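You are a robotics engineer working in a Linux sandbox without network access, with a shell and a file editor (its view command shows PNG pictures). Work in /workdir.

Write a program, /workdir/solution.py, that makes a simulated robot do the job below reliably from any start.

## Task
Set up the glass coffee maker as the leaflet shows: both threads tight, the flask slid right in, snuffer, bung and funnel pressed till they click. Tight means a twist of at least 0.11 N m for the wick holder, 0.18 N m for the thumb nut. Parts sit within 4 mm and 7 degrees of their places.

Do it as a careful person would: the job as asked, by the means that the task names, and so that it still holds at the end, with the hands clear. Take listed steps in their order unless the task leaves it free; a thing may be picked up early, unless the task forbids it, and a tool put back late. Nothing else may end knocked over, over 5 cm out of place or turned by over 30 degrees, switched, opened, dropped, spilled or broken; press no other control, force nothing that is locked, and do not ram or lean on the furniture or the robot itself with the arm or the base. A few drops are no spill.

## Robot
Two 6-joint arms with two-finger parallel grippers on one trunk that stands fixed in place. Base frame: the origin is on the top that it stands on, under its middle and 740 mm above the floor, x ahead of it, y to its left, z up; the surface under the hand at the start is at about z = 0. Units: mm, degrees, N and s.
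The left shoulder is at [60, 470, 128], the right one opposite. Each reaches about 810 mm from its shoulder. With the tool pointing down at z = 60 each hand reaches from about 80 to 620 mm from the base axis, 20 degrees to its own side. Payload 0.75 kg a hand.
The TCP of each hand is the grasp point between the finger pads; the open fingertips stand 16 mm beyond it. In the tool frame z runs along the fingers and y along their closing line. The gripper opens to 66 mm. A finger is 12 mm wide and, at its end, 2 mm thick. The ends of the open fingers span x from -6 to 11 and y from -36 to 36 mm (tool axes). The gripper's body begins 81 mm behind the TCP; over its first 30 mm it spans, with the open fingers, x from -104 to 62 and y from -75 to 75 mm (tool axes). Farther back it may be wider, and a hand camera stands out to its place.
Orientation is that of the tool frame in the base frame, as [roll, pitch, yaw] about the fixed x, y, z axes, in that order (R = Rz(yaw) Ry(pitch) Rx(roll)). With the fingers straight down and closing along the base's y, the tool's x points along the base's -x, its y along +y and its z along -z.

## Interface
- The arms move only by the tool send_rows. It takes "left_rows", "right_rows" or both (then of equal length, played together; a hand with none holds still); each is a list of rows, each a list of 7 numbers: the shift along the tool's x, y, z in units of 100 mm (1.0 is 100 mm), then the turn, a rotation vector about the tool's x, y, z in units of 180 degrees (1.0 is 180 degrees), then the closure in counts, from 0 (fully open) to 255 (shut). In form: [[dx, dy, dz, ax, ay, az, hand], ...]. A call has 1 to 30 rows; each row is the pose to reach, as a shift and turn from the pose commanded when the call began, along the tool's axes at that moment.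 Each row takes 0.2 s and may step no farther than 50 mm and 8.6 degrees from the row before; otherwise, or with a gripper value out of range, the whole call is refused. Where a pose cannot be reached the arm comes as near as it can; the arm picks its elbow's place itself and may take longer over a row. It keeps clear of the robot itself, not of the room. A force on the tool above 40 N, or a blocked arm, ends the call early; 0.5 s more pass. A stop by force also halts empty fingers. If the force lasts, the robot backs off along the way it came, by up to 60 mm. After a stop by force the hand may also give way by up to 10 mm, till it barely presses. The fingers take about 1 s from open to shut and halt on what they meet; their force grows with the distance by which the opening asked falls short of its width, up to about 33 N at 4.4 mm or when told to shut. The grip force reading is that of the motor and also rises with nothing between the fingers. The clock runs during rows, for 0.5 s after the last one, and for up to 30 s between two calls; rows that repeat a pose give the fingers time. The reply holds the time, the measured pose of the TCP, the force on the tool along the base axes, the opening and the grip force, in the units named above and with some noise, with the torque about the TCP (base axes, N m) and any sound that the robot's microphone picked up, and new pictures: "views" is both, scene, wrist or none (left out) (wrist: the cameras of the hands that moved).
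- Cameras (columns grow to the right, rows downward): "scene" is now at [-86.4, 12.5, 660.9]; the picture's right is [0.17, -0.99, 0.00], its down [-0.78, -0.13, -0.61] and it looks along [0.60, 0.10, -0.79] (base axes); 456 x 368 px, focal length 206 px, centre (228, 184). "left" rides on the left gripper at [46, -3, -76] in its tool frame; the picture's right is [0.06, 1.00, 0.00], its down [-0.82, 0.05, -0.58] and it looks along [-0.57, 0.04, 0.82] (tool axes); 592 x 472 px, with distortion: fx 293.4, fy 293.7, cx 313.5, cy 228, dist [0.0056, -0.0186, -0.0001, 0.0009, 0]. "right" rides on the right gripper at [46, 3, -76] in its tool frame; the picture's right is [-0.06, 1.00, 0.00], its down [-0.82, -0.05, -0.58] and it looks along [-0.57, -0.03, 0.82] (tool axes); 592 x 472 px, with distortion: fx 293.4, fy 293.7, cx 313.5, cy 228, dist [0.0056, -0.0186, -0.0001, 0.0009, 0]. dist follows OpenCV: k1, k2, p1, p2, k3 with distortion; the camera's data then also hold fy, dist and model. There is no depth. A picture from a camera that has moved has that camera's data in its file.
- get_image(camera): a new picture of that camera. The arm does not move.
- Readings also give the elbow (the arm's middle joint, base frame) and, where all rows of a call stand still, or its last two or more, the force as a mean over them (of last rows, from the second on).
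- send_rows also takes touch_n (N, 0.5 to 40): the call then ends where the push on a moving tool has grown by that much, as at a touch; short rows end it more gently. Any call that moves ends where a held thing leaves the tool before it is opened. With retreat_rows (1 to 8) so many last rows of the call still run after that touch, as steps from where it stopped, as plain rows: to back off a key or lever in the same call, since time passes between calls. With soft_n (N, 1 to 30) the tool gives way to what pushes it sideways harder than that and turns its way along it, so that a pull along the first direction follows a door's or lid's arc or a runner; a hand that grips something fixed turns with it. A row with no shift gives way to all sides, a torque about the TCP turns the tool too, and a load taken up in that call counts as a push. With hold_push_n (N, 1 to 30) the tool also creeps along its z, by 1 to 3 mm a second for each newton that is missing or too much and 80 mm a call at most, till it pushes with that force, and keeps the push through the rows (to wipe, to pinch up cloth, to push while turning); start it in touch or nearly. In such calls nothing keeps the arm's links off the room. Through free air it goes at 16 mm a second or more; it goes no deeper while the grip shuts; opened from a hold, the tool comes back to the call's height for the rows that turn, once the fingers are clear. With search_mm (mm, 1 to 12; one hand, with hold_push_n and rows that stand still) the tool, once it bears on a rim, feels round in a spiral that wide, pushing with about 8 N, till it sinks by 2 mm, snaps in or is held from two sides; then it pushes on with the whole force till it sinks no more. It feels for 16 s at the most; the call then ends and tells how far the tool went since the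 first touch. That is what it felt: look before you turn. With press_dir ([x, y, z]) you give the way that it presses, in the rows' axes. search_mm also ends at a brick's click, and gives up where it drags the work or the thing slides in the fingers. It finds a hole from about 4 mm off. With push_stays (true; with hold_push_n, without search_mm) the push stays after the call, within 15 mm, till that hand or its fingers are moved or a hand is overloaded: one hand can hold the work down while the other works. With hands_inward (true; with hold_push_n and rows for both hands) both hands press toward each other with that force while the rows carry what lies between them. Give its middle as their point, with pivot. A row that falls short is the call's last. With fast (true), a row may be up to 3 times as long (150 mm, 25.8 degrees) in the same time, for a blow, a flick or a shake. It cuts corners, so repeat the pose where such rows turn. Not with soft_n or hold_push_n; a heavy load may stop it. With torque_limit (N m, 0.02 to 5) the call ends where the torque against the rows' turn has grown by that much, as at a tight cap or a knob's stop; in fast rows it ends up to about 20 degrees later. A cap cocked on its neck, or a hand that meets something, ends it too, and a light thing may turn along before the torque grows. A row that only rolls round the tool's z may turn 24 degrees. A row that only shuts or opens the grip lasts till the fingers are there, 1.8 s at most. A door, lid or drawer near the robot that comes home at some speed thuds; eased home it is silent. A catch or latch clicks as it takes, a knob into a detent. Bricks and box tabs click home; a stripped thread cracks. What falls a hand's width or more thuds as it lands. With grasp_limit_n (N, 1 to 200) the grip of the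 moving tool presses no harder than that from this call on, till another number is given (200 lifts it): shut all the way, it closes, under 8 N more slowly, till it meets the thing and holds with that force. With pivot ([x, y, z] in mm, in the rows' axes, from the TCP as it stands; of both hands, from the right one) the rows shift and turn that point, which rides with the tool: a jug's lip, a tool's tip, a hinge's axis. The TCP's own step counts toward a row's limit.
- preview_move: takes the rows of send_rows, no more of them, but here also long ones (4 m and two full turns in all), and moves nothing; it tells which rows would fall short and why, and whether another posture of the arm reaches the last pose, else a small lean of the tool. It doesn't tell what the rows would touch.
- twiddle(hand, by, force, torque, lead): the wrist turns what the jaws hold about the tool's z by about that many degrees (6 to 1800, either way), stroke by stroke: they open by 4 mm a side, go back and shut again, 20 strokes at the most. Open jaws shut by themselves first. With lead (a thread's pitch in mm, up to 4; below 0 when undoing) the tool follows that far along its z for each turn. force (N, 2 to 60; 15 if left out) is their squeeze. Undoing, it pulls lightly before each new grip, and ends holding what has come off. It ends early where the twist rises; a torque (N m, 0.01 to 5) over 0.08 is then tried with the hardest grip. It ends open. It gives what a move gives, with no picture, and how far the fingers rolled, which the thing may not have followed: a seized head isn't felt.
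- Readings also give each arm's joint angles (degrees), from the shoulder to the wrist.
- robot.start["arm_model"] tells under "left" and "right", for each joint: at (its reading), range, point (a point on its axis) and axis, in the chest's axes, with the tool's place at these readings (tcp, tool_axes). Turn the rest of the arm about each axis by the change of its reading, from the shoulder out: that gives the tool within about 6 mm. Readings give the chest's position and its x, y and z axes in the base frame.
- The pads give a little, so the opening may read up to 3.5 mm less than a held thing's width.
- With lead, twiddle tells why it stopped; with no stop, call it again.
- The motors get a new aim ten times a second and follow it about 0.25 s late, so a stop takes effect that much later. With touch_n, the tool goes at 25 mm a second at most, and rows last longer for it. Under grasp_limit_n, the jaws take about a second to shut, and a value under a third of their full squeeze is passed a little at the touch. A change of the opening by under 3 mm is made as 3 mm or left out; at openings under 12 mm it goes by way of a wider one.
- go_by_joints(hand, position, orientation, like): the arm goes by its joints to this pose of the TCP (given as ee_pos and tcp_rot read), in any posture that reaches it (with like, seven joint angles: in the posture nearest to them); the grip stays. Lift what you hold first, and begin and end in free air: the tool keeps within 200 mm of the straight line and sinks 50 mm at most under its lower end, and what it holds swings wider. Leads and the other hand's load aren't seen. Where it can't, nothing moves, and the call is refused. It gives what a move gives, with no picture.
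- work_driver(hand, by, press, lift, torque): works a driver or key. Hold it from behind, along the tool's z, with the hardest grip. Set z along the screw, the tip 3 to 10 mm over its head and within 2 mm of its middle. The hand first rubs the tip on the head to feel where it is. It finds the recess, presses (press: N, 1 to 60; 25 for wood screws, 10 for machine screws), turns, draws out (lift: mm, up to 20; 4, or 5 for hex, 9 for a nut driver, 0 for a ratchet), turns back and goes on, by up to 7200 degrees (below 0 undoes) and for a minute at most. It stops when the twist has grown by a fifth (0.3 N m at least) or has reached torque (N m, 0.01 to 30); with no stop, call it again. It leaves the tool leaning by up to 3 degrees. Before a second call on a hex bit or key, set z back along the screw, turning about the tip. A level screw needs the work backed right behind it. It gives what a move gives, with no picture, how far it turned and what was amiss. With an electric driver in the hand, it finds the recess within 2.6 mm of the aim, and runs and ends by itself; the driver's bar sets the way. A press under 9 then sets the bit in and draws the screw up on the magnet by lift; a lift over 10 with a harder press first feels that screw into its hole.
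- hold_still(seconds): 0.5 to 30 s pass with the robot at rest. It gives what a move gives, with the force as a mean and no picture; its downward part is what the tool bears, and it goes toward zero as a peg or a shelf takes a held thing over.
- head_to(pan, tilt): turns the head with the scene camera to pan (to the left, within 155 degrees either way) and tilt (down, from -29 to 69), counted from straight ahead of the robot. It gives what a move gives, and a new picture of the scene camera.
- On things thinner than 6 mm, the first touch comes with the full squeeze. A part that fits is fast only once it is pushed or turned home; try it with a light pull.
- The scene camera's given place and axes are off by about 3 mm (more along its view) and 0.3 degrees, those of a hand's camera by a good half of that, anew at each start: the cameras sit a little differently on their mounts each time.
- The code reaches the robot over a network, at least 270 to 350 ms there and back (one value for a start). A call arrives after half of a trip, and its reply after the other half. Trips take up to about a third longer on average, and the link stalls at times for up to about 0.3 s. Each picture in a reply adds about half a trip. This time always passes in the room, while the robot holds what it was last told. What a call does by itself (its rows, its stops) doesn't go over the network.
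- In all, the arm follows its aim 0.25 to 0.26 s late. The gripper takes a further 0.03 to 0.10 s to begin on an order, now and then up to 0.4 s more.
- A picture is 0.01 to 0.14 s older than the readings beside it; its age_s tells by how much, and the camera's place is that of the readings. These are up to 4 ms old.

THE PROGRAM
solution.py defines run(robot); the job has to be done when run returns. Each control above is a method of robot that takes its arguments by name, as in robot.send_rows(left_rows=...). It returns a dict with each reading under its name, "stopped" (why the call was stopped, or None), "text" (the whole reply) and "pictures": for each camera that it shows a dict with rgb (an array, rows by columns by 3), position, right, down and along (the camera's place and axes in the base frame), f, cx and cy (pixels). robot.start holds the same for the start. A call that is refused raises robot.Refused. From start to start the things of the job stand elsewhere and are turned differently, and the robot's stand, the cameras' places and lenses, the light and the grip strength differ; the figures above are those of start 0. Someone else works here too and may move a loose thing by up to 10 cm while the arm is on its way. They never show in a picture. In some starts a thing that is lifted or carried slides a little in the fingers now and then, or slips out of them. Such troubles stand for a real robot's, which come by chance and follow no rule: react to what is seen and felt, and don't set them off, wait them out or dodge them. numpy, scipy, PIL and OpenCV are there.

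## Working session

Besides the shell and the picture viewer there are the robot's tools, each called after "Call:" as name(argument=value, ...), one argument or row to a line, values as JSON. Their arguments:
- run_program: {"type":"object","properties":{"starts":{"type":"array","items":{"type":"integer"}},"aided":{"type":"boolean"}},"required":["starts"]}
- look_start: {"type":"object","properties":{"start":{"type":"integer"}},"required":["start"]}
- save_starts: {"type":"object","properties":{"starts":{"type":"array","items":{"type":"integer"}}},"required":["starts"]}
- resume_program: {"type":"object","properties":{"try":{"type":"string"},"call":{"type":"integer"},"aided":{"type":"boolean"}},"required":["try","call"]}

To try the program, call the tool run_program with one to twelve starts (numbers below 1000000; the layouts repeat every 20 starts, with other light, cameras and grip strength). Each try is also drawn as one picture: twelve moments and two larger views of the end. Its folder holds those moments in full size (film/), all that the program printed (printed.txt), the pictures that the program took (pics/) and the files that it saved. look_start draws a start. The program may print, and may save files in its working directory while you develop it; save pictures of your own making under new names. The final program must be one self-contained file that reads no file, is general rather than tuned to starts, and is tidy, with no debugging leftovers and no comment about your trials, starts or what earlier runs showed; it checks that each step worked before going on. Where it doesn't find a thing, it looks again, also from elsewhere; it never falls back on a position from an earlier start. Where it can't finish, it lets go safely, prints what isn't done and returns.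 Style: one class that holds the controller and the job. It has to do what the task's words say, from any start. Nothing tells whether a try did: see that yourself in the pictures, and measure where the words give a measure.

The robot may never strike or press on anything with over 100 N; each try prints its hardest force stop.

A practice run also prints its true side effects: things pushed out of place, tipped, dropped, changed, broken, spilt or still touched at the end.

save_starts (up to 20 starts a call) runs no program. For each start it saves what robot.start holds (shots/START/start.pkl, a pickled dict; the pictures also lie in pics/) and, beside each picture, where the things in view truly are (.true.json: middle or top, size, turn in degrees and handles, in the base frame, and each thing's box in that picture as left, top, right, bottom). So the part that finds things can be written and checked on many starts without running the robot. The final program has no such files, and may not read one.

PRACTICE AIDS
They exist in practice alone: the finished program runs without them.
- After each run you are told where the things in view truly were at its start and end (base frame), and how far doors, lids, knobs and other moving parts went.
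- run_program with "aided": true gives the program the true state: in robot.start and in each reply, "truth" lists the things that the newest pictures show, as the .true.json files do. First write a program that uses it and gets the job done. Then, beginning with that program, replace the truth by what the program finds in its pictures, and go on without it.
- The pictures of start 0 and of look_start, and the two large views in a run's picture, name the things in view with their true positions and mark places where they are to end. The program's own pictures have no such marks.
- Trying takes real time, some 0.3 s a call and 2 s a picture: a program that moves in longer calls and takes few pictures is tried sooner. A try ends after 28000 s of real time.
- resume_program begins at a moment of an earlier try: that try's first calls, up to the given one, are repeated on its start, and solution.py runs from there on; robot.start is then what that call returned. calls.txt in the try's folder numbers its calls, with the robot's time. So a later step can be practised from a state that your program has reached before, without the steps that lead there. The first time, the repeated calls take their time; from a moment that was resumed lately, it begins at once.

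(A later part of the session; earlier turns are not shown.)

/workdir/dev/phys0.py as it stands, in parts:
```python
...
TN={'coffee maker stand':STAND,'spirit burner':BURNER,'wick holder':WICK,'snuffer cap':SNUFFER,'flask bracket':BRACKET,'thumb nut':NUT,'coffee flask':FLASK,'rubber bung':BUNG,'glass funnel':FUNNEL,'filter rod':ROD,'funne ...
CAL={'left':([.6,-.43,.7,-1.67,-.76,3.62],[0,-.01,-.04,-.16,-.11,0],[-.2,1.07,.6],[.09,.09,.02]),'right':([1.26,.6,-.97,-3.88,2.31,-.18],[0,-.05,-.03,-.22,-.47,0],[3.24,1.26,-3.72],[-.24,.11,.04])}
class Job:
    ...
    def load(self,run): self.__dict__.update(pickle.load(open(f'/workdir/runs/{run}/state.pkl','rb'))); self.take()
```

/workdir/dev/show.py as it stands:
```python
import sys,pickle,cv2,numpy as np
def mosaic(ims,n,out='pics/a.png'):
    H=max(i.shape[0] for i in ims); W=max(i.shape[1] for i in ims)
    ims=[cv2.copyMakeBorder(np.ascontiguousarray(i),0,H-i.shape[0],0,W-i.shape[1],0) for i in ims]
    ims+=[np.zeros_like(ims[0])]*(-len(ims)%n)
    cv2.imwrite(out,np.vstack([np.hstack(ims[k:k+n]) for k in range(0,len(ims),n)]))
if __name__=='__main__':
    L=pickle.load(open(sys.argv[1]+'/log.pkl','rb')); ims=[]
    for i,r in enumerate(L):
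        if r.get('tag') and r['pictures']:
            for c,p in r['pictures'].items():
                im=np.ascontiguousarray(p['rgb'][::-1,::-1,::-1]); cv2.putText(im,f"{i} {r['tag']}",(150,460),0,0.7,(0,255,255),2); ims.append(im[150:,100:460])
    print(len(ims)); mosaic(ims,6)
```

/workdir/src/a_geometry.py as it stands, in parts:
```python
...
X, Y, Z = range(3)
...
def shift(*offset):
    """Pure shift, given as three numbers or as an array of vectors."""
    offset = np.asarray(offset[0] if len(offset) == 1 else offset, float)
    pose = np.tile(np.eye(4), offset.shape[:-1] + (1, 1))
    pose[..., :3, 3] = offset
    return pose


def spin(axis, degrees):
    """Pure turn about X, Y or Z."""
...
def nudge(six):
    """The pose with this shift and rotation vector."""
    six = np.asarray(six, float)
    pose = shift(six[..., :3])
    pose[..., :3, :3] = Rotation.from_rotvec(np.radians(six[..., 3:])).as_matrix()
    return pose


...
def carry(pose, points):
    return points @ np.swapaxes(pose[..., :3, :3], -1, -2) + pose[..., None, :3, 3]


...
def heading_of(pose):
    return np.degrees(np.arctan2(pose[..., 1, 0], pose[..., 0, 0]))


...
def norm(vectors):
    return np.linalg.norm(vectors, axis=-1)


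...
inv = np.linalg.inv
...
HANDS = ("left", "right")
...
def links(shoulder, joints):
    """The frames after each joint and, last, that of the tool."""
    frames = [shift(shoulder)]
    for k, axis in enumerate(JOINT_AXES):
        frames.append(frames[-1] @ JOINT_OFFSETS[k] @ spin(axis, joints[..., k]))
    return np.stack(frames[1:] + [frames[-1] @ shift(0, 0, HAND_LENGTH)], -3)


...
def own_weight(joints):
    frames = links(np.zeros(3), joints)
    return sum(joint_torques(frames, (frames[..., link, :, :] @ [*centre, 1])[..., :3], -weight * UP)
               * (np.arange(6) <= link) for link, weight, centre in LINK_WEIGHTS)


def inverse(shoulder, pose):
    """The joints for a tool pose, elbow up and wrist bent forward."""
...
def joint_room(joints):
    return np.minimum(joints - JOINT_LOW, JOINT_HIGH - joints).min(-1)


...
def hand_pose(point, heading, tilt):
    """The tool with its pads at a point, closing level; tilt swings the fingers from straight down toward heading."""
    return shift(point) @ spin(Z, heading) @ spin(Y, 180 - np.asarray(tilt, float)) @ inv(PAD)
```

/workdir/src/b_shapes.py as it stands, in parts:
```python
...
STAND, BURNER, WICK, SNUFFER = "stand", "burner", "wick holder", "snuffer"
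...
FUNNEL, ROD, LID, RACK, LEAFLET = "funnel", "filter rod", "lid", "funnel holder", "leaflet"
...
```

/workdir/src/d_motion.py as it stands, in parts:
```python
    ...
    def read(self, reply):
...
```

View /workdir/pics/a.png

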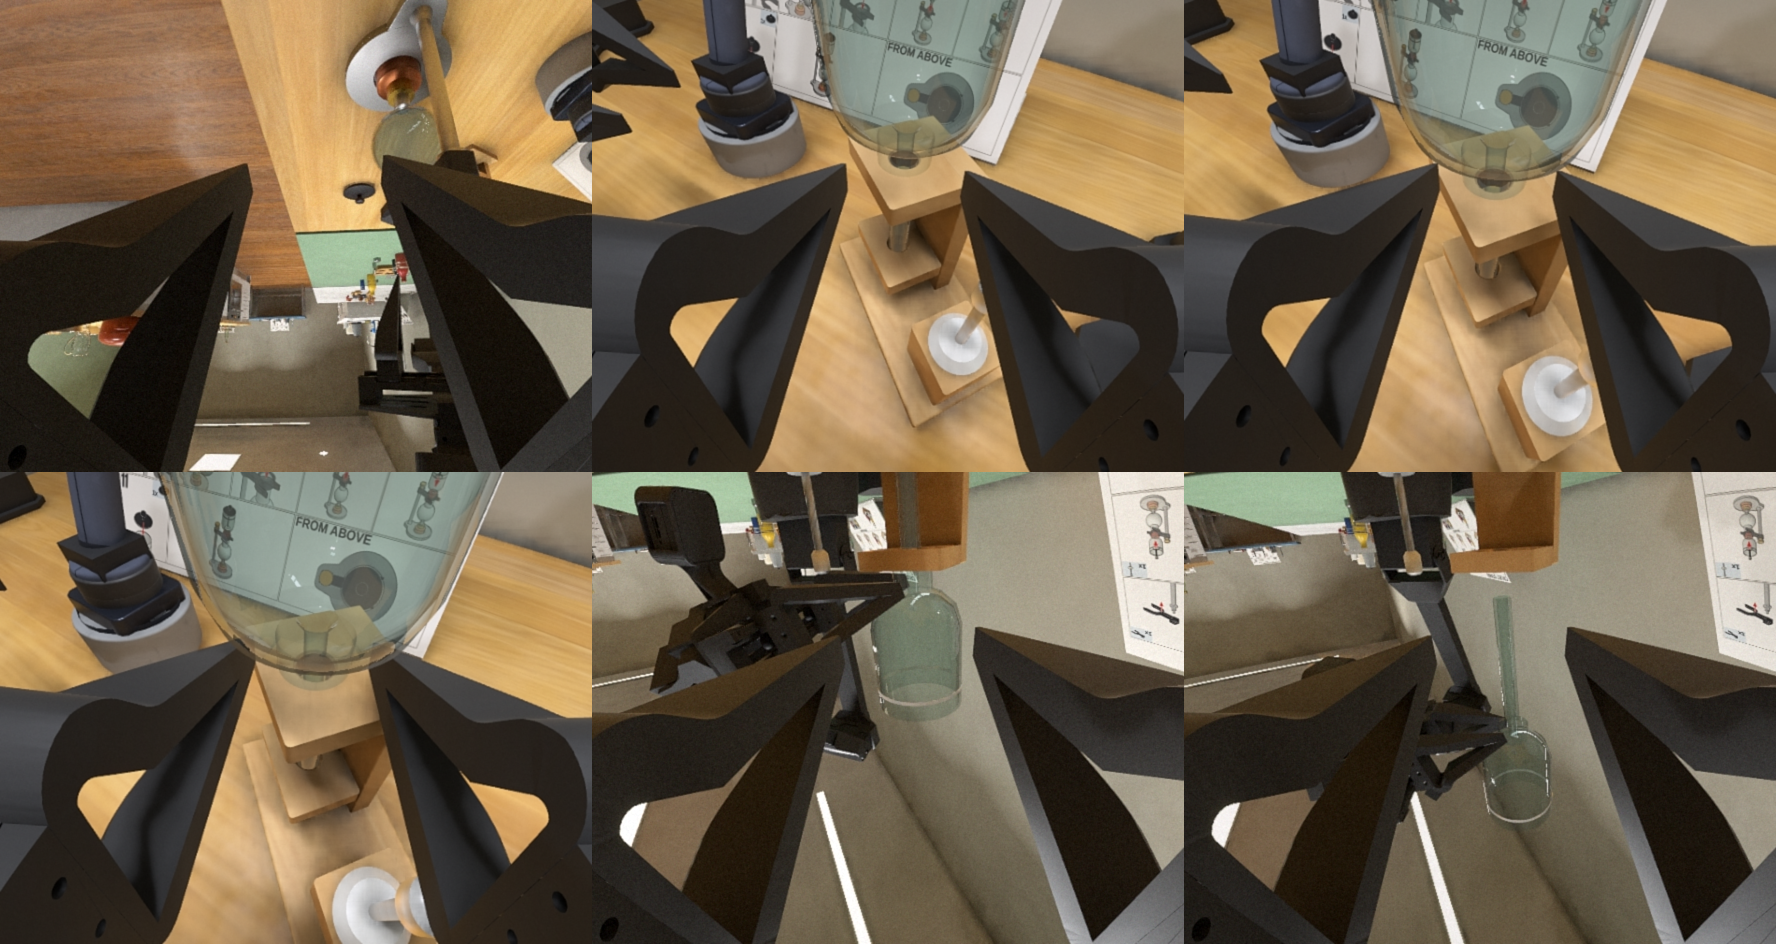

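```bash
cd /workdir; python3 -c "
import cv2,sys
sys.path.insert(0,'dev')
from show import mosaic
a=cv2.imread('runs/029_start1/pics/562_right.png')[40:280,170:410][::-1,::-1]
b=cv2.imread('runs/029_start1/pics/569_right.png')[115:355,190:430][::-1,::-1]
g=lambda i:cv2.resize(((i/255.)**0.6*255).astype('uint8'),None,fx=3.6,fy=3.6,interpolation=cv2.INTER_CUBIC)
mosaic([g(a),g(b)],2)
"; cat shots/1/pics/*scene*.true.json | python3 -c "
import json,sys
d=json.load(sys.stdin)
for t in (d if isinstance(d,list) else d.get('things',d)): print(t)
" | cut -c1-260
```

```text
{'name': 'coffee maker stand', 'centre': [221.0, -12.0, 104.0], 'size': [154.0, 124.0, 207.0], 'yaw': 94.0, 'tilt': 0, 'foot_top_z': [0.0, 207.0], 'box': [214, 171, 265, 225]}
{'name': 'spirit burner', 'centre': [297.0, -221.0, 18.0], 'size': [52.0, 52.0, 36.0], 'yaw': 106.0, 'tilt': 0, 'foot_top_z': [0.0, 36.0], 'box': [289, 181, 305, 197]}
{'name': 'flask bracket', 'centre': [101.0, -177.0, 10.0], 'size': [116.0, 56.0, 20.0], 'yaw': 104.0, 'tilt': 0, 'foot_top_z': [0.0, 20.0], 'box': [269, 236, 310, 258]}
{'name': 'coffee flask', 'centre': [233.0, 204.0, 63.0], 'size': [80.0, 80.0, 126.0], 'yaw': 69.0, 'tilt': 0, 'foot_top_z': [0.0, 126.0], 'box': [156, 175, 184, 209]}
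{'name': 'filter rod', 'centre': [100.0, 288.0, 75.0], 'size': [34.0, 34.0, 117.0], 'yaw': 57.0, 'tilt': 0, 'foot_top_z': [16.0, 133.0], 'box': [120, 220, 138, 237]}
{'name': 'funnel lid', 'centre': [243.0, 323.0, 17.0], 'size': [74.0, 74.0, 34.0], 'yaw': 119.0, 'tilt': 0, 'foot_top_z': [0.0, 34.0], 'handles': [[243.0, 323.0, 30.0]], 'box': [129, 187, 151, 206]}
{'name': 'wick holder', 'centre': [354.0, 8.0, 14.0], 'size': [31.0, 31.0, 27.0], 'yaw': 67.0, 'tilt': 0, 'foot_top_z': [0.0, 27.0], 'box': [228, 169, 237, 178]}
{'name': 'snuffer cap', 'centre': [257.0, -321.0, 9.0], 'size': [18.0, 18.0, 18.0], 'yaw': 61.0, 'tilt': 0, 'foot_top_z': [0.0, 18.0], 'box': [324, 197, 331, 204]}
{'name': 'thumb nut', 'centre': [168.0, -379.0, 12.0], 'size': [28.0, 28.0, 23.0], 'yaw': 70.0, 'tilt': 0, 'foot_top_z': [0.0, 23.0], 'box': [347, 221, 358, 230]}
{'name': 'rubber bung', 'centre': [351.0, 95.0, 12.0], 'size': [42.0, 42.0, 24.0], 'yaw': 110.0, 'tilt': 0, 'foot_top_z': [0.0, 24.0], 'box': [203, 166, 214, 178]}
{'name': 'glass funnel', 'centre': [56.0, 221.0, 127.0], 'size': [70.0, 70.0, 217.0], 'yaw': 57.0, 'tilt': 0, 'foot_top_z': [18.0, 235.0], 'handles': [[56.0, 221.0, 138.0]], 'box': [109, 210, 155, 251]}
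{'name': 'funnel holder', 'centre': [70.0, 248.0, 65.0], 'size': [150.0, 80.0, 130.0], 'yaw': 57.0, 'tilt': 0, 'foot_top_z': [0.0, 130.0], 'box': [123, 223, 177, 275]}
```

View /workdir/pics/a.png

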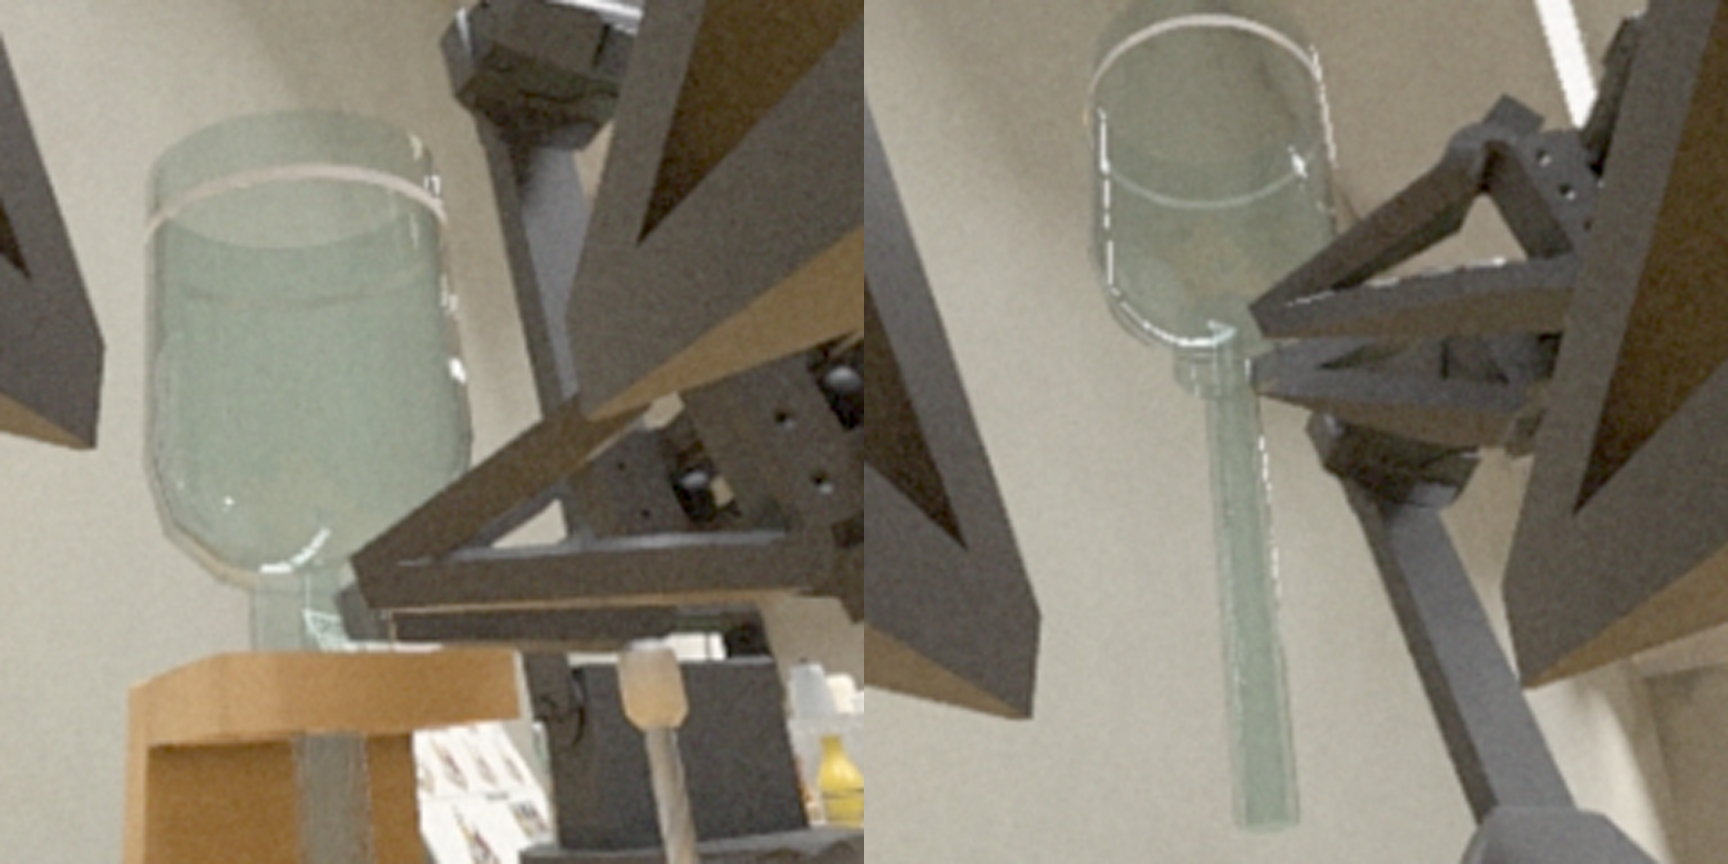

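```bash
cd /workdir; cat dev/vis0.py; sed -n 1,80p dev/cal1.py
```

```text
import sys; sys.path.insert(0,'dev')
from mot0 import *
def arc(cx,cy,r,a0,a1,n):
    a=np.radians(np.linspace(a0,a1,n)); return list(zip(cx+r*np.cos(a),cy+r*np.sin(a)))
def box(x0,x1,y0,y1,z0,z1): return ('prism',[(x0,y0),(x1,y0),(x1,y1),(x0,y1)],z0,z1)
def mirror(h): return h+[(x,-y) for x,y in h[::-1]]
P0=dict(sh=12,rr=27.5,rz=6,D=74,pr=6,cr=11,cz0=175,cz1=178,sq=4.5,sqz=195,tr=2.5,lw0=23,lw1=15,fr=10,fz=22,
 bz1=21,bz2=27,bn=10.5,bi=7.5, wz=14,wr=5,wz2=21,wk=3.4, sz=16, nz=11,nr=9,nz2=21.5, uz=14,ur=15,uh=8.5,
 fc=38,fn=19,cr_=26,c0=112,c1=125,ci=19, l0=6,l1=9,l2=14,ls=4,k0=25,kr=9,lp=30,
 h0=-58,hw=13,h1=-32,hx=-45,hs=5,aw=8,bt=8,fi=20,fx=29,
 fb=221,f0=146,f1=172,nk=13,tb=6.5,k1=117,kw=6.5,d0=66,d1=75,dr=11,rs=2.5,
 b1=12,px0=-52,px1=-8,py0=-26,py1=24,p0=118,p1=130,q0=40,q1=52,w1=34,kx0=28,kx1=68,ky0=-20,ky1=20,kz=66)
def shapes(p):
    g=type('g',(),p); D=g.D
    a=np.degrees(np.arcsin(g.lw0/62)); top=np.degrees(np.arccos(g.fn/40)); b=np.degrees(np.arcsin(g.aw/28))
    return {
 'coffee maker stand':[('prism',mirror(arc(0,0,62,2,180-a,40)+[(-88,g.lw1),(-92,g.lw1-5)]),0,g.sh),
    ('pit',(0,0),[(0,g.rz),(g.rr,g.rz),(g.rr,g.sh),(0,g.sh)]),
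    ('lathe',(-D,0),[(0,g.sh),(g.fr,g.sh),(g.pr,g.fz),(g.pr,g.cz0),(g.cr,g.cz0),(g.cr,g.cz1),(0,g.cz1)]),
    box(-D-g.sq,-D+g.sq,-g.sq,g.sq,g.cz1,g.sqz),('lathe',(-D,0),[(0,g.sqz),(g.tr,g.sqz),(g.tr,207),(0,207)])],
 'spirit burner':[('lathe',(0,0),[(0,0),(26,0),(26,g.bz1),(g.bn,g.bz2),(g.bn,36),(g.bi,36),(g.bi,g.bz2),(0,g.bz2)])],
 'wick holder':[('lathe',(0,0),[(0,0),(15.3,0),(15.3,g.wz),(g.wr,g.wz),(g.wr,g.wz2),(g.wk,g.wz2+1.5),(g.wk,27),(0,27)])],
 'snuffer cap':[('lathe',(0,0),[(0,0),(9,0),(9,g.sz),(5,17.4),(0,18)])],
 'thumb nut':[('lathe',(0,0),[(0,0),(g.nr,0),(g.nr,g.nz),(13.8,g.nz),(13.8,g.nz2),(0,23)])],
 'rubber bung':[('lathe',(0,0),[(6.5,0),(g.ur,0),(g.ur,g.uz),(21,g.uz),(21,24),(g.uh,24),(6.5,22)])],
 'coffee flask':[('glass',(0,0),[(0,0)]+arc(0,g.fc,40,-70,top,14)+[(g.fn,g.c0),(0,g.c0)]),('lathe',(0,0),[(g.ci,g.c0),(g.cr_,g.c0),(g.cr_,g.c1),(g.ci,g.c1)])],
 'funnel lid':[('lathe',(0,0),[(0,0),(g.lp,0),(g.lp,g.l0),(37,g.l0),(37,g.l1),(g.ls,g.l2),(g.ls,g.k0)]+arc(g.kr-3,g.k0+3,3,-90,0,5)+arc(g.kr-4,30,4,0,90,6)+[(0,34)])],
 'flask bracket':[('prism',mirror([(g.h1,g.hw-3),(g.h1-3,g.hw),(g.h0+3,g.hw),(g.h0,g.hw-3)]),0,20),
    ('hole',[(g.hx-g.hs,-g.hs),(g.hx+g.hs,-g.hs),(g.hx+g.hs,g.hs),(g.hx-g.hs,g.hs)],0,20),
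    ('prism',mirror(arc(g.fx,0,g.fi,175,90,10)+[(50,g.fi),(58,g.fi+4),(58,28)]+arc(g.fx,0,28,90,180-b,10)+[(g.h1,g.aw)]),0,g.bt)],
 'glass funnel':[('glass',(0,0),[(0,18),(g.tb,18),(g.tb,130),(g.nk,130),(g.nk,g.f0)]+[(g.nk+(35-g.nk)*np.cos(t),g.f1+(g.f1-g.f0)*np.sin(t)) for t in np.radians(np.linspace(-75,0,7))]+[(35,235),(0,235)]),
    ('glass',(0,0),[(34.9,g.fb),(35,g.fb),(35,g.fb+.1),(34.9,g.fb+.1)])],
 'filter rod':[('lathe',(0,0),[(0,16),(g.rs,16),(g.rs,g.d0),(17,g.d0),(17,g.d0+2),(g.dr,g.d1),(g.rs,g.d1),(g.rs,g.k1),(g.kw,g.k1+2),(g.kw,133),(0,133)])],
 'funnel holder':[box(-75,75,-40,40,0,g.b1),box(g.px0,g.px1,g.py0,g.py1,g.p0,g.p1),box(g.px0,g.px1,g.py0,g.py1,g.q0,g.q1),box(g.px0,g.px1,g.py1,g.w1,g.b1,g.p1),box(g.kx0,g.kx1,g.ky0,g.ky1,g.b1,g.kz)],
    }
def unit(v): return v/np.maximum(np.linalg.norm(v,axis=-1,keepdims=True),1e-9)
def creases(poly,lim=28):
    d=np.roll(poly,-1,0)-poly; a=np.degrees(np.arctan2(d[:,1],d[:,0])); return np.abs(wrap(a-np.roll(a,1)))>lim
def edges(shape,eye,ref=None,step=2.0):
    """points and interpretation plane normals; counts come from ref"""
    Ps=[];Ms=[]
    def line(a,b,ra,rb):
        n=max(1,int(np.linalg.norm(np.array(rb)-ra)/step)); t=(np.arange(n)+.5)[:,None]/n; a=np.array(a,float);b=np.array(b,float)
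        P=a+t*(b-a); Ps.append(P); Ms.append(unit(np.cross(b-a,P-eye)))
    for s,r in zip(shape,ref or shape):
        if s[0] in('prism','hole'):
            poly=np.array(s[1],float); rp=np.array(r[1],float); cr=creases(rp); d=np.roll(rp,-1,0)-rp
            front=d[:,1]*(eye[0]-rp[:,0])-d[:,0]*(eye[1]-rp[:,1])>0
            for k in range(len(poly)):
                k2=(k+1)%len(poly)
                for z,rz in zip(s[2:],r[2:]): line([*poly[k],z],[*poly[k2],z],[*rp[k],rz],[*rp[k2],rz])
                if cr[k] or (ref is None and front[k]!=front[k-1]): line([*poly[k],s[2]],[*poly[k],s[3]],[*rp[k],r[2]],[*rp[k],r[3]])
        else:
            pr=np.array(s[2],float); rp=np.array(r[2],float); cr=creases(rp); c=np.array([*s[1],0.]); e=eye-c; rho=np.hypot(*e[:2]); ph=np.arctan2(e[1],e[0])
            for k in range(len(pr)):
                (r0,z0),(r1,z1)=pr[k],pr[(k+1)%len(pr)]
                if cr[k] and rp[k,0]>1:
                    n=max(8,int(2*np.pi*rp[k,0]/step)); a=np.arange(n)*2*np.pi/n
                    P=np.c_[r0*np.cos(a),r0*np.sin(a),np.full(n,z0)]; Ps.append(P+c); Ms.append(unit(np.cross(np.c_[-np.sin(a),np.cos(a),0*a],P-e)))
                dd=rp[(k+1)%len(pr)]-rp[k]
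                if abs(dd[1])>0.3 and rp[k,0]>0.5:
                    n=max(1,int(np.hypot(*dd)/step)); t=(np.arange(n)+.5)/n; rr=r0+t*(r1-r0); zz=z0+t*(z1-z0); nr,nz=unit(np.array([z1-z0,r0-r1]))
                    cs=(rr-nz/nr*(e[2]-zz))/rho; ok=np.abs(cs)<1
                    for sg in(-1,1):
                        a=ph+sg*np.arccos(np.clip(cs,-1,1)); P=np.c_[rr*np.cos(a),rr*np.sin(a),zz]+c; P[~ok]=np.nan
                        Ps.append(P); Ms.append(np.c_[nr*np.cos(a),nr*np.sin(a),np.full(n,nz)])
    return np.vstack(Ps),np.vstack(Ms)
def raster(poly):
    poly=np.array(poly,float); lo=poly.min(0)-2; m=np.zeros((np.ceil((poly.max(0)+2-lo)*4).astype(int))[::-1],np.uint8)
    cv2.fillPoly(m,[np.round((poly-lo)*4).astype(np.int32)],1)
    d=(cv2.distanceTransform(m,cv2.DIST_L2,3)-cv2.distanceTransform(1-m,cv2.DIST_L2,3))/4
    return lo,d
def rasters(shape):
    return [raster(s[1]) if s[0] in('prism','hole') else raster([(-1 if r==0 else r,z) for r,z in s[2]]) for s in shape]
def depth_in(shape,ras,P):
    out=np.full(P.shape[:-1],-2.0)
    for s,(lo,d) in zip(shape,ras):
        if s[0]=='glass': continue
        if s[0] in('prism','hole'): u,v=P[...,0],P[...,1]
        else: u,v=np.hypot(P[...,0]-s[1][0],P[...,1]-s[1][1]),P[...,2]
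        x=d[np.clip(((v-lo[1])*4+.5).astype(int),0,d.shape[0]-1),np.clip(((u-lo[0])*4+.5).astype(int),0,d.shape[1]-1)]
        if s[0]=='prism': x=np.minimum(x,np.minimum(P[...,2]-s[2],s[3]-P[...,2]))
        out=np.minimum(out,-x) if s[0] in('pit','hole') else np.maximum(out,x)
    return out
def cam_of(p):
    return np.array(p['position'],float),np.array([p['right'],p['down'],p['along']],float).T
def project(p,X):
    z=np.maximum(X[...,2],1e-3); x,y=X[...,0]/z,X[...,1]/z
    if 'dist' in p:
        k1,k2,p1,p2,k3=p['dist']; r2=np.minimum(x*x+y*y,2.2); k=1+r2*(k1+r2*(k2+r2*k3))
        x,y=x*k+2*p1*x*y+p2*(r2+2*x*x),y*k+p1*(r2+2*y*y)+2*p2*x*y
    return np.stack([p['f']*x+p['cx'],p.get('fy',p['f'])*y+p['cy']],-1)
def finger_mask(p):
    g=p['rgb'].max(2); m=(cv2.GaussianBlur(g,(0,0),2)<0).astype(np.uint8)
    for poly in ([(225,160),(225,200),(130,472),(0,472),(0,220)],[(402,150),(402,185),(480,472),(592,472),(592,190)]):
        cv2.fillPoly(m,[np.array(poly,np.int32)+np.array([p['cx']-313.5,p['cy']-228]).astype(np.int32)],1)
    return cv2.dilate(m,np.ones((15,15),np.uint8))
STEPS=np.r_[1.5,2.5,np.arange(4,30,2),np.arange(30,330,4)]
def visible(S,RS,poses,P,eye):
    d=eye-P; L=np.linalg.norm(d,axis=1); d=d/L[:,None]; ok=np.isfinite(L)&(P[:,2]>-.5); P=np.nan_to_num(P); d=np.nan_to_num(d)
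    Q=P[:,None]+d[:,None]*np.minimum(STEPS,np.nan_to_num(L)[:,None])[...,None]
    for n,(c,R) in poses.items():
        near=(np.hypot(Q[...,0]-c[0],Q[...,1]-c[1])<(100 if n in('coffee maker stand','funnel holder','flask bracket') else 42))
        if near.any():
            hit=np.zeros(near.shape,bool); hit[near]=depth_in(S[n],RS[n],(Q[near]-c)@R)>0.3; ok&=~hit.any(1)
    return ok
def logim(p): return cv2.GaussianBlur(np.log(p['rgb'].astype(np.float32)+25),(0,0),0.8)
def tensor(L):
    gx=cv2.Sobel(L,cv2.CV_32F,1,0)/8; gy=cv2.Sobel(L,cv2.CV_32F,0,1)/8
    a=(gx*gx-gy*gy).sum(2); b=2*(gx*gy).sum(2); m=np.hypot(a,b); k=1/(m+0.02**2)
    return a*k,b*k
def find_edges(L,uv,n,reach):
    t=np.arange(-reach-1,reach+1.01,0.5); tang=n[:,::-1]*[-1,1]; prof=0
    for s in(-1,0,1):
        q=(uv[:,None]+s*tang[:,None]+t[None,:,None]*n[:,None]).astype(np.float32); prof=prof+cv2.remap(L,q[...,0],q[...,1],cv2.INTER_CUBIC,borderMode=cv2.BORDER_REPLICATE)/3
    g=np.linalg.norm(prof[:,2:]-prof[:,:-2],axis=2); t=t[1:-1]
    peak=(g[:,1:-1]>=g[:,2:])&(g[:,1:-1]>g[:,:-2]); sc=peak*g[:,1:-1]/(g[:,1:-1]+0.05)*np.exp(-.5*(t[1:-1]/(reach*.7))**2)
    k=sc.argmax(1)+1; i=np.arange(len(k)); a,b,c=g[i,k-1],g[i,k],g[i,k+1]
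    return t[k]+.25*np.clip((a-c)/np.minimum(a-2*b+c,-1e-9),-2,2),np.where(sc.max(1)>0,b,0)
from cal0 import *
import os
SHO={'left':np.array([60.,470,128]),'right':np.array([60.,-470,128])}
def chain(h,q):
    R0=turn(2,q[0]); R1=R0@turn(1,q[1]); e=SHO[h]+R1@UPPER_ARM; R2=R1@turn(1,q[2]); w=e+R2[:,2]*FOREARM
    R3=R2@turn(2,q[3]); R=R3@turn(1,q[4])@turn(2,q[5]); p=w+R[:,2]*HAND_LENGTH
    return p,R,np.array([SHO[h],SHO[h],e,w,w,w]),np.array([R0[:,2],R0[:,1],R0[:,1],R2[:,2],R3[:,1],R[:,2]])
def torque(h,q):
    p,R,P,A=chain(h,q); ms=[(0.8,P[1]+.7*(P[2]-P[1]),1),(0.75,P[2]+.55*(P[3]-P[2]),2),(0.95,p+R@[-6,0,-110],5)]
    return np.array([sum(m*9.81e-3*A[j]@np.cross(c-P[j],-UP) for m,c,k in ms if k>=j) for j in range(6)])
NP=30
def model(v,x):
    h,q=v['h'],v['q']; t=v.setdefault('tau',torque(h,q))
    d=x[:6]+x[6:12]*t+x[12:18]*np.tanh(t/0.05)
    p0,R0,_,_=chain(h,q); p1,R1,_,_=chain(h,q+d); c=cam_of(v['p'])
    dR=R1@R0.T; c=(p1+dR@(c[0]-p0),dR@c[1]); c=moved(c,x[18:24])
    B=Rotation.from_rotvec(np.radians(x[27:30])).as_matrix()
    return SHO[h]+B@(c[0]-SHO[h])+x[24:27],B@c[1]
def diff(a,b): return np.r_[(b[0]-a[0])@a[1],np.degrees(Rotation.from_matrix(a[1].T@b[1]).as_rotvec())]
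SIG=np.r_[[3]*6,[.01,.5,1,2,2,.01],[.01,.01,.01,1,1,.01],[1.5]*3,[.2]*3,[3]*3,[.5]*3]
def fit_model(V,x,jit,SIG=SIG):
    for it in range(6):
        A=np.diag(1/SIG**2); b=-x/SIG**2
        for v in V:
            c=model(v,x); r=diff(c,v['cam']); J=np.array([diff(c,model(v,x+e*.01))/.01 for e in np.eye(NP)]).T
            W=np.linalg.inv(np.linalg.inv(v['H']+np.eye(6)*1e-4)+np.diag(np.repeat(jit,3)**2)); m=r@W@r; w=1/(1+m/12); v['m']=m; v['res']=r
            A+=w*J.T@W@J; b+=w*J.T@W@r
        x=x+np.linalg.solve(A,b)
    return x,np.sqrt(np.diag(np.linalg.inv(A)))
def fit_shapes(V,P,names,reach):
    S=shapes(P); RS={n:rasters(s) for n,s in S.items()}; K=list(P); SS=[shapes({**P,k:P[k]+.05}) for k in K]
    A=np.eye(len(K))/4.**2; b=np.zeros(len(K))
    for v in V:
        ss=samples(v,S,RS,v['cam'],names)
        if not ss: continue
        J,r,w,G=lin(v,ss,v['cam'],reach); Js=np.zeros((len(r),len(K))); o=0
        for s in ss:
            n=s['n']; m=len(s['P']); P0_=edges(S[n],s['eye'],S[n],s['step'])[0][s['ok']]
            for k in range(len(K)):
                if repr(SS[k][n])!=repr(S[n]):
                    d=np.nan_to_num(edges(SS[k][n],s['eye'],S[n],s['step'])[0][s['ok']]-P0_)/.05; Js[o:o+m,k]=((np.clip(d,-3,3)@s['pose'][1].T@v['cam'][1])*G[o:o+m]).sum(1)
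            o+=m
        w=w/4; Hc=J.T@(J*w[:,None])+np.diag(1/np.repeat((2,.5),3)**2); X=Js.T@(J*w[:,None]); Hi=np.linalg.inv(Hc)
        A+=Js.T@(Js*w[:,None])-X@Hi@X.T; b+=Js.T@(w*r)-X@Hi@(J.T@(w*r))
    d=np.linalg.solve(A,b); return {k:round(P[k]+1.3*x,2) for k,x in zip(K,d)}
if __name__=='__main__':
    V=[v for v in load('006_start1') if v['i'] not in (4,5,6,7,8,13,14,15,19,20,22,23,25,26,39,41,42)]+[v for v in load('005_start1') if v['i']>0 and (v['tag'] and v['i'] not in(14,15,19,20,23,24,25,26))]
    P=dict(P0); S=shapes(P); RS={n:rasters(s) for n,s in S.items()}; names=[n for n in S if n not in('funnel holder','glass funnel')]
    far=[v for v in V if not v['tag']]
    for v in far:
        c0=cam_of(v['p']); c,sc=coarse(v,S,RS,c0); v['cam'],v['w'],v['H']=fit(v,S,RS,c0,c,names=names,reaches=(8,8,5,4,3,3))
    X={h:fit_model([v for v in far if v['h']==h],np.zeros(NP),(2,.5))[0] for h in HANDS}
    for it in range(5):
        for v in V:
            c0=model(v,X[v['h']]); v['cam'],v['w'],v['H']=fit(v,S,RS,c0,c0,(3,.7),names=names,reaches=(10,7,5,4,3,2) if v['tag'] else (5,4,3,2))
        for h in HANDS: X[h],sd=fit_model([v for v in V if v['h']==h],X[h],(1,.2))
        P=fit_shapes(V,P,None,6 if it<3 else 4); S=shapes(P); RS={n:rasters(s) for n,s in S.items()}
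        print(it,np.mean([v['w'] for v in V]).round(3),np.median(np.abs([v['res'] for v in V]),0),flush=True)
    for h in HANDS: print(h); print(X[h].reshape(5,6))
    print(sd.reshape(5,6)); print({k:float(x) for k,x in P.items()})
    pickle.dump((V,X,P),open('dev/cal.pkl','wb'))
```

```bash
cd /workdir; cat > dev/fo.py <<'EOF'
import sys,pickle; sys.path.insert(0,'dev')
exec(open('src/a_geometry.py').read()); exec(open('src/b_shapes.py').read()); exec(open('dev/phys0.py').read())
from show import mosaic
SH={'left':np.array([60.,470,128]),'right':np.array([60.,-470,128])}
def readpose(r,h):
    p=shift(r[h+'_ee_pos']); p[:3,:3]=Rotation.from_euler('xyz',r[h+'_tcp_rot'],degrees=True).as_matrix(); return p
def tl(h,q):
    o,f,s,b=map(np.array,CAL[h]); return shift(SH[h]+s)@nudge([0,0,0,*b])@links(np.zeros(3),q+o+f*own_weight(q))
def campose(p):
    T=shift(p['position']); T[:3,:3]=np.array([p['right'],p['down'],p['along']]).T; return T
def project(p,X):
    z=np.maximum(X[...,2],1e-3); x,y=X[...,0]/z,X[...,1]/z
    if 'dist' in p:
        k1,k2,p1,p2,k3=p['dist']; r2=np.minimum(x*x+y*y,2.2); k=1+r2*(k1+r2*(k2+r2*k3))
        x,y=x*k+2*p1*x*y+p2*(r2+2*x*x),y*k+p1*(r2+2*y*y)+2*p2*x*y
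    return np.stack([p['f']*x+p['cx'],p.get('fy',p['f'])*y+p['cy']],-1)
def truecam(r,c):
    R=readpose(r,c); return tl(c,inverse(SH[c],R))[6]@inv(R)@campose(r['pictures'][c])
def truetool(r,h): return tl(h,inverse(SH[h],readpose(r,h)))[6]
EOF
python3 - <<'EOF'
exec(open('dev/fo.py').read())
L=pickle.load(open('runs/029_start1/log.pkl','rb'))
for i,r in enumerate(L):
    if r['pictures']: print(i,list(r['pictures']),r['clock'],r['left_finger_gap'],r['right_finger_gap'],end=' | ')
EOF
```

```text
0 ['scene', 'right'] 1068.4 59.8 42.4 | 1 ['left'] 1074.6 39.8 42.4 | 2 ['left'] 1076.6 39.8 42.4 | 3 ['left'] 1078.2 39.8 42.4 | 4 ['left'] 1079.8 40.0 42.4 | 10 ['left'] 1090.2 40.0 42.4 | 11 ['right'] 1090.2 40.0 42.4 | 12 ['left'] 1092.7 24.0 42.4 | 13 ['right'] 1092.7 24.0 42.4 | 14 ['left'] 1094.8 23.8 42.4 | 15 ['left'] 1097.6 23.6 42.4 | 16 ['left'] 1100.7 23.6 42.4 | 17 ['left'] 1103.9 23.6 42.4 | 18 ['right'] 1103.9 23.6 42.4 | 20 ['scene', 'left'] 1118.8 23.4 42.4 | 21 ['scene', 'left'] 1125.0 23.2 42.4 | 25 ['left'] 1130.8 23.2 42.4 | 27 ['left'] 1133.4 23.2 42.4 | 28 ['right'] 1133.4 23.2 42.4 | 29 ['left'] 1136.0 23.2 42.4 | 30 ['left'] 1137.8 23.2 42.4 | 31 ['left'] 1139.9 23.2 42.4 | 32 ['left'] 1142.7 23.2 42.4 | 33 ['left'] 1147.0 0.0 42.4 | 34 ['left'] 1150.8 0.0 42.4 | 35 ['left'] 1153.3 0.0 42.4 | 36 ['left'] 1155.1 0.0 42.4 | 37 ['left'] 1156.7 0.0 42.4 | 38 ['left'] 1158.3 0.0 42.4 | 39 ['right'] 1158.3 0.0 42.4 | 40 ['left'] 1161.4 0.0 42.4 | 41 ['right'] 1161.4 0.0 42.4 | 
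```

```bash
cd /workdir; cat > dev/fo1.py <<'EOF'
exec(open('dev/fo.py').read())
L=pickle.load(open('runs/029_start1/log.pkl','rb'))
def fing(g,s):
    # corners: tip(+x,-x) inner/outer, base
    A=[(6,0,16),(-6,0,16),(-6,2,16),(6,2,16)]; B=[(30,2,-62),(-30,2,-62),(-30,22,-62),(30,22,-62)]
    P=np.array(A+B,float); P[:,1]=s*(P[:,1]+g/2); return P
E=[(0,1),(1,2),(2,3),(3,0),(4,5),(5,6),(6,7),(7,4),(0,4),(1,5),(2,6),(3,7)]
ims=[]
for i,c,box_ in((11,'right',(20,0,340,240)),(18,'right',(150,120,470,360)),(10,'left',(0,28,592,472)),(28,'right',(200,0,520,240))):
    r=L[i]; p=r['pictures'][c]; T=inv(truecam(r,c))@truetool(r,'left'); x0,y0,x1,y1=box_; k=880/(x1-x0)
    im=cv2.resize(((p['rgb'][y0:y1,x0:x1,::-1]/255.)**0.5*255).astype('uint8'),None,fx=k,fy=k,interpolation=cv2.INTER_CUBIC)
    for s in(-1,1):
        P=fing(r['left_finger_gap'],s)
        for a,b in E:
            uv=(project(p,carry(T,np.linspace(P[a],P[b],8)))-[x0,y0]+.5)*k
            cv2.polylines(im,[uv.astype(np.int32)],False,(0,255,0) if s>0 else (255,0,255),1)
    ims.append(im)
mosaic(ims,2)
EOF
python3 dev/fo1.py
```

```text
(no output)
```

View /workdir/pics/a.png

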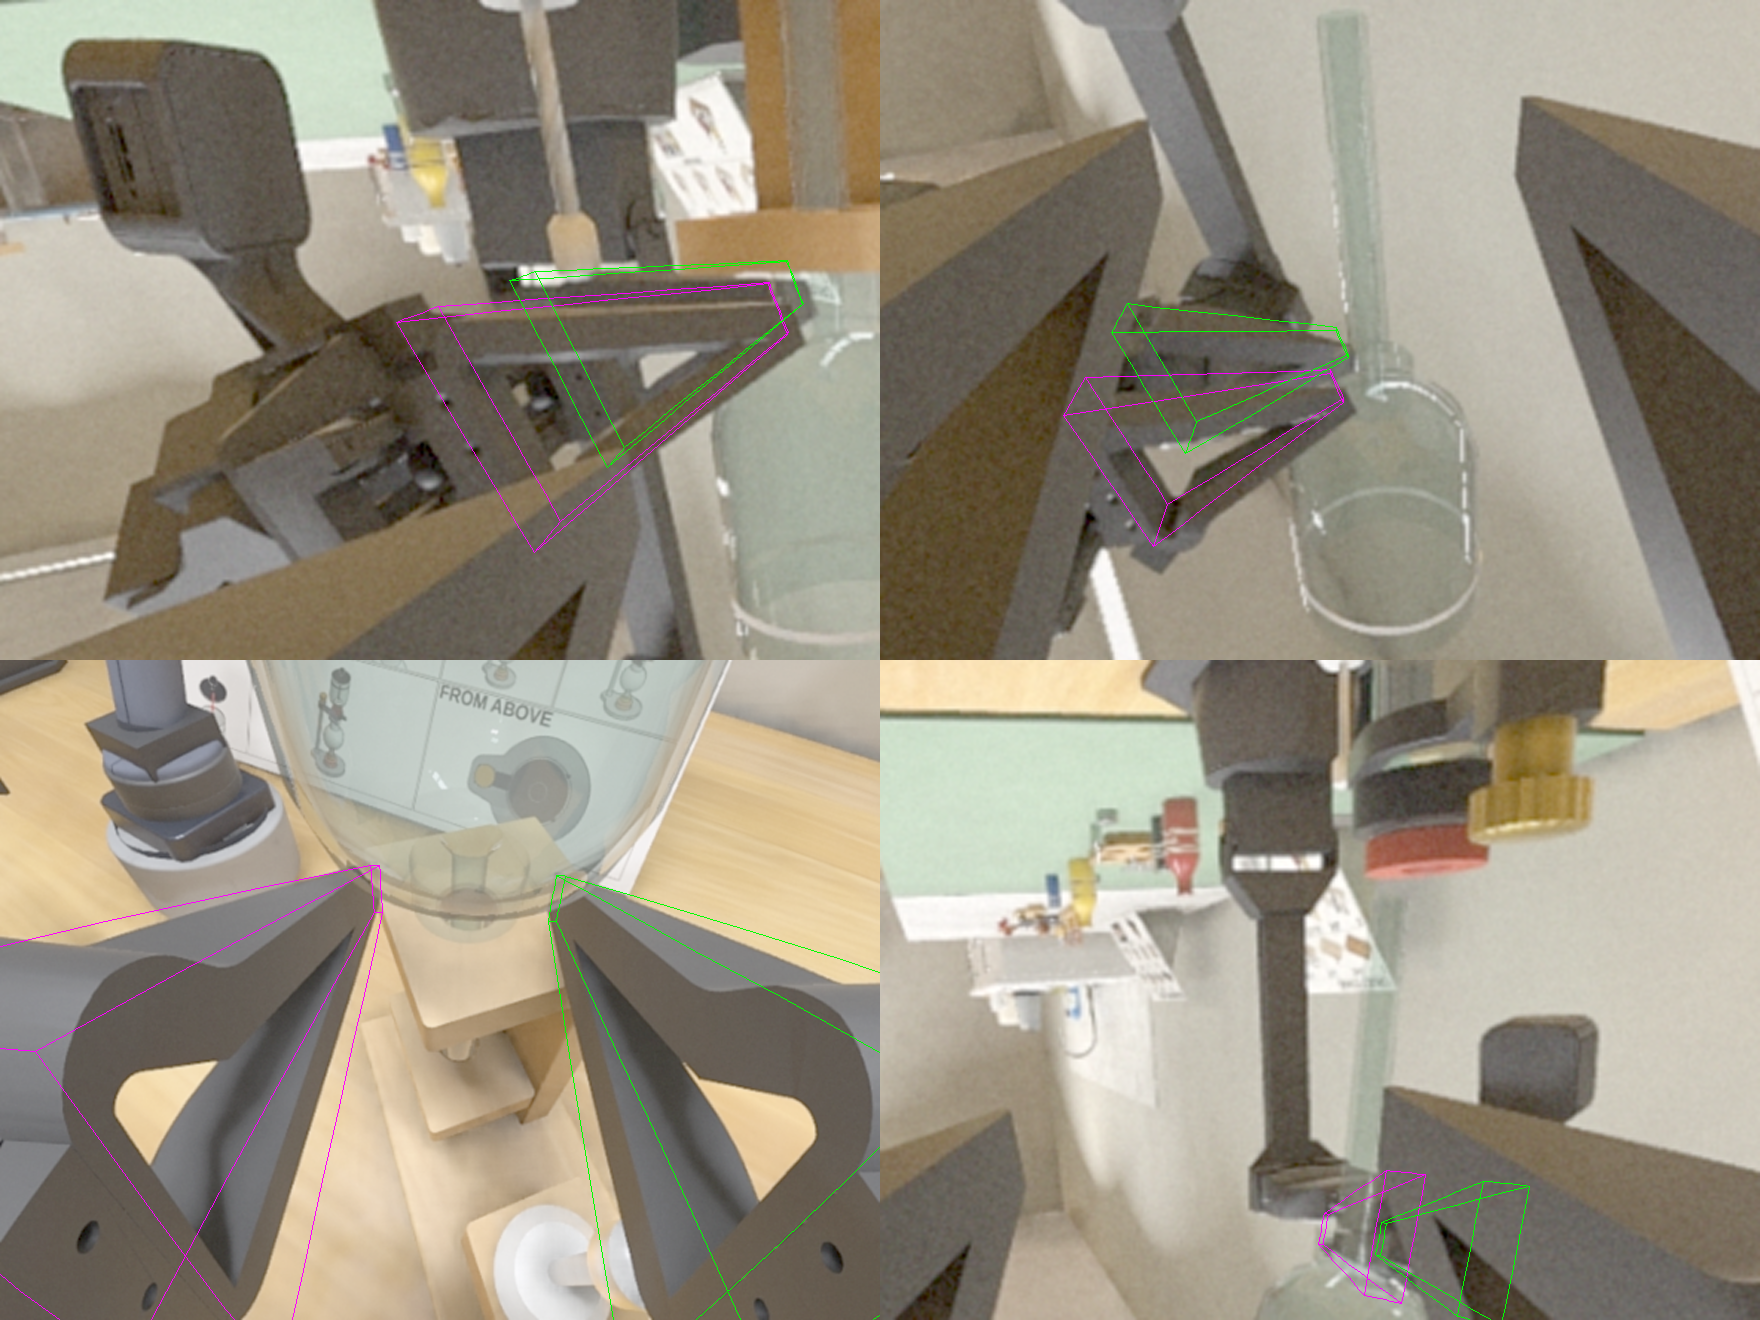

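```bash
cd /workdir; cat > dev/lay.py <<'EOF'
exec(open('dev/fo.py').read())
import json,glob
def layout(s):
    out={}
    for f in glob.glob(f'shots/{s}/pics/*.true.json'):
        d=json.load(open(f))
        for t in (d if isinstance(d,list) else d.get('things',d)):
            n=TN[t['name']]; T=shift(*t['centre'][:2],t['foot_top_z'][0])@spin(Z,t['yaw']); out[n]=T@shift(15,0,0) if n==STAND else T
    return out
EOF
python3 - <<'EOF'
exec(open('dev/lay.py').read())
def mint(h,p):
    d=p-SH[h]; hd=np.degrees(np.arctan2(d[1],d[0]))
    for t in range(0,100,5):
        T=hand_pose(p,hd,t); q=inverse(SH[h],T)
        if joint_room(q)>3 and norm(links(SH[h],q)[6,:3,3]-T[:3,3])<.1 and q[2]>35: return t
    return -1
for s in range(20):
    L=layout(s); c=L[STAND][:3,3]; f=L[FUNNEL][:3,3] if FUNNEL in L else L[RACK][:3,3]
    print(s,c[:2].round(),int(heading_of(L[STAND])),'z430',[mint(h,c+[0,0,430]) for h in HANDS],'z320',[mint(h,c+[0,0,325]) for h in HANDS],'| funnel',f[:2].round(),int(heading_of(L[RACK])) if RACK in L else None,'z225',[mint(h,f*[1,1,0]+[0,0,225]) for h in HANDS],'z345',[mint(h,f*[1,1,0]+[0,0,345]) for h in HANDS],len(L))
EOF
```

```text
0 [455.  70.] 81 z430 [55, 75] z320 [35, 55] | funnel [355. 286.] 69 z225 [0, -1] z345 [0, -1] 13
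1 [220.   3.] 94 z430 [40, 40] z320 [20, 20] | funnel [ 56. 221.] 57 z225 [0, 50] z345 [0, 65] 12
2 [168. -12.] 71 z430 [40, 35] z320 [20, 10] | funnel [111. 174.] 61 z225 [0, 35] z345 [0, 55] 12
3 [210. -31.] 115 z430 [45, 35] z320 [25, 10] | funnel [ 96. 150.] None z225 [0, 30] z345 [0, 50] 11
4 [419.  81.] 62 z430 [45, 75] z320 [25, 55] | funnel [389. 320.] 125 z225 [0, -1] z345 [0, -1] 13
5 [194.  46.] 77 z430 [30, 45] z320 [5, 25] | funnel [127. 258.] 56 z225 [0, 60] z345 [0, 80] 12
6 [147. -56.] 127 z430 [45, 30] z320 [25, 0] | funnel [ 32. 148.] None z225 [0, 30] z345 [0, 50] 11
7 [147.  45.] 95 z430 [30, 45] z320 [5, 25] | funnel [142. 212.] 119 z225 [0, 45] z345 [0, 65] 12
8 [159. -47.] 97 z430 [45, 30] z320 [25, 5] | funnel [ 63. 213.] None z225 [0, 45] z345 [0, 65] 11
9 [203.   5.] 83 z430 [40, 40] z320 [15, 20] | funnel [ 60. 233.] 109 z225 [0, 50] z345 [0, 70] 12
10 [417.  45.] 109 z430 [50, 65] z320 [30, 45] | funnel [424. 237.] 112 z225 [0, -1] z345 [5, -1] 13
11 [156.  -0.] 68 z430 [40, 40] z320 [15, 15] | funnel [ 64. 203.] 122 z225 [0, 45] z345 [0, 60] 12
12 [194. -30.] 84 z430 [45, 35] z320 [25, 10] | funnel [129. 141.] None z225 [0, 30] z345 [0, 45] 11
13 [150.  46.] 71 z430 [30, 45] z320 [5, 25] | funnel [ 22. 231.] 78 z225 [0, 50] z345 [0, 70] 12
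14 [217.  15.] 69 z430 [40, 45] z320 [15, 20] | funnel [ 43. 157.] None z225 [0, 30] z345 [0, 50] 11
15 [124. -78.] 94 z430 [50, 25] z320 [30, 0] | funnel [ 56. 180.] None z225 [0, 40] z345 [0, 55] 11
16 [203. -17.] 96 z430 [45, 35] z320 [20, 15] | funnel [ 74. 244.] 71 z225 [0, 55] z345 [0, 75] 12
17 [195. -23.] -130 z430 [45, 35] z320 [20, 10] | funnel [ 321. -304.] -123 z225 [-1, 0] z345 [-1, 0] 13
18 [161.  -6.] 110 z430 [40, 35] z320 [15, 15] | funnel [ 56. 186.] None z225 [0, 40] z345 [0, 55] 11
19 [156. -36.] 72 z430 [45, 30] z320 [20, 5] | funnel [  3. 178.] None z225 [0, 40] z345 [0, 55] 11
```

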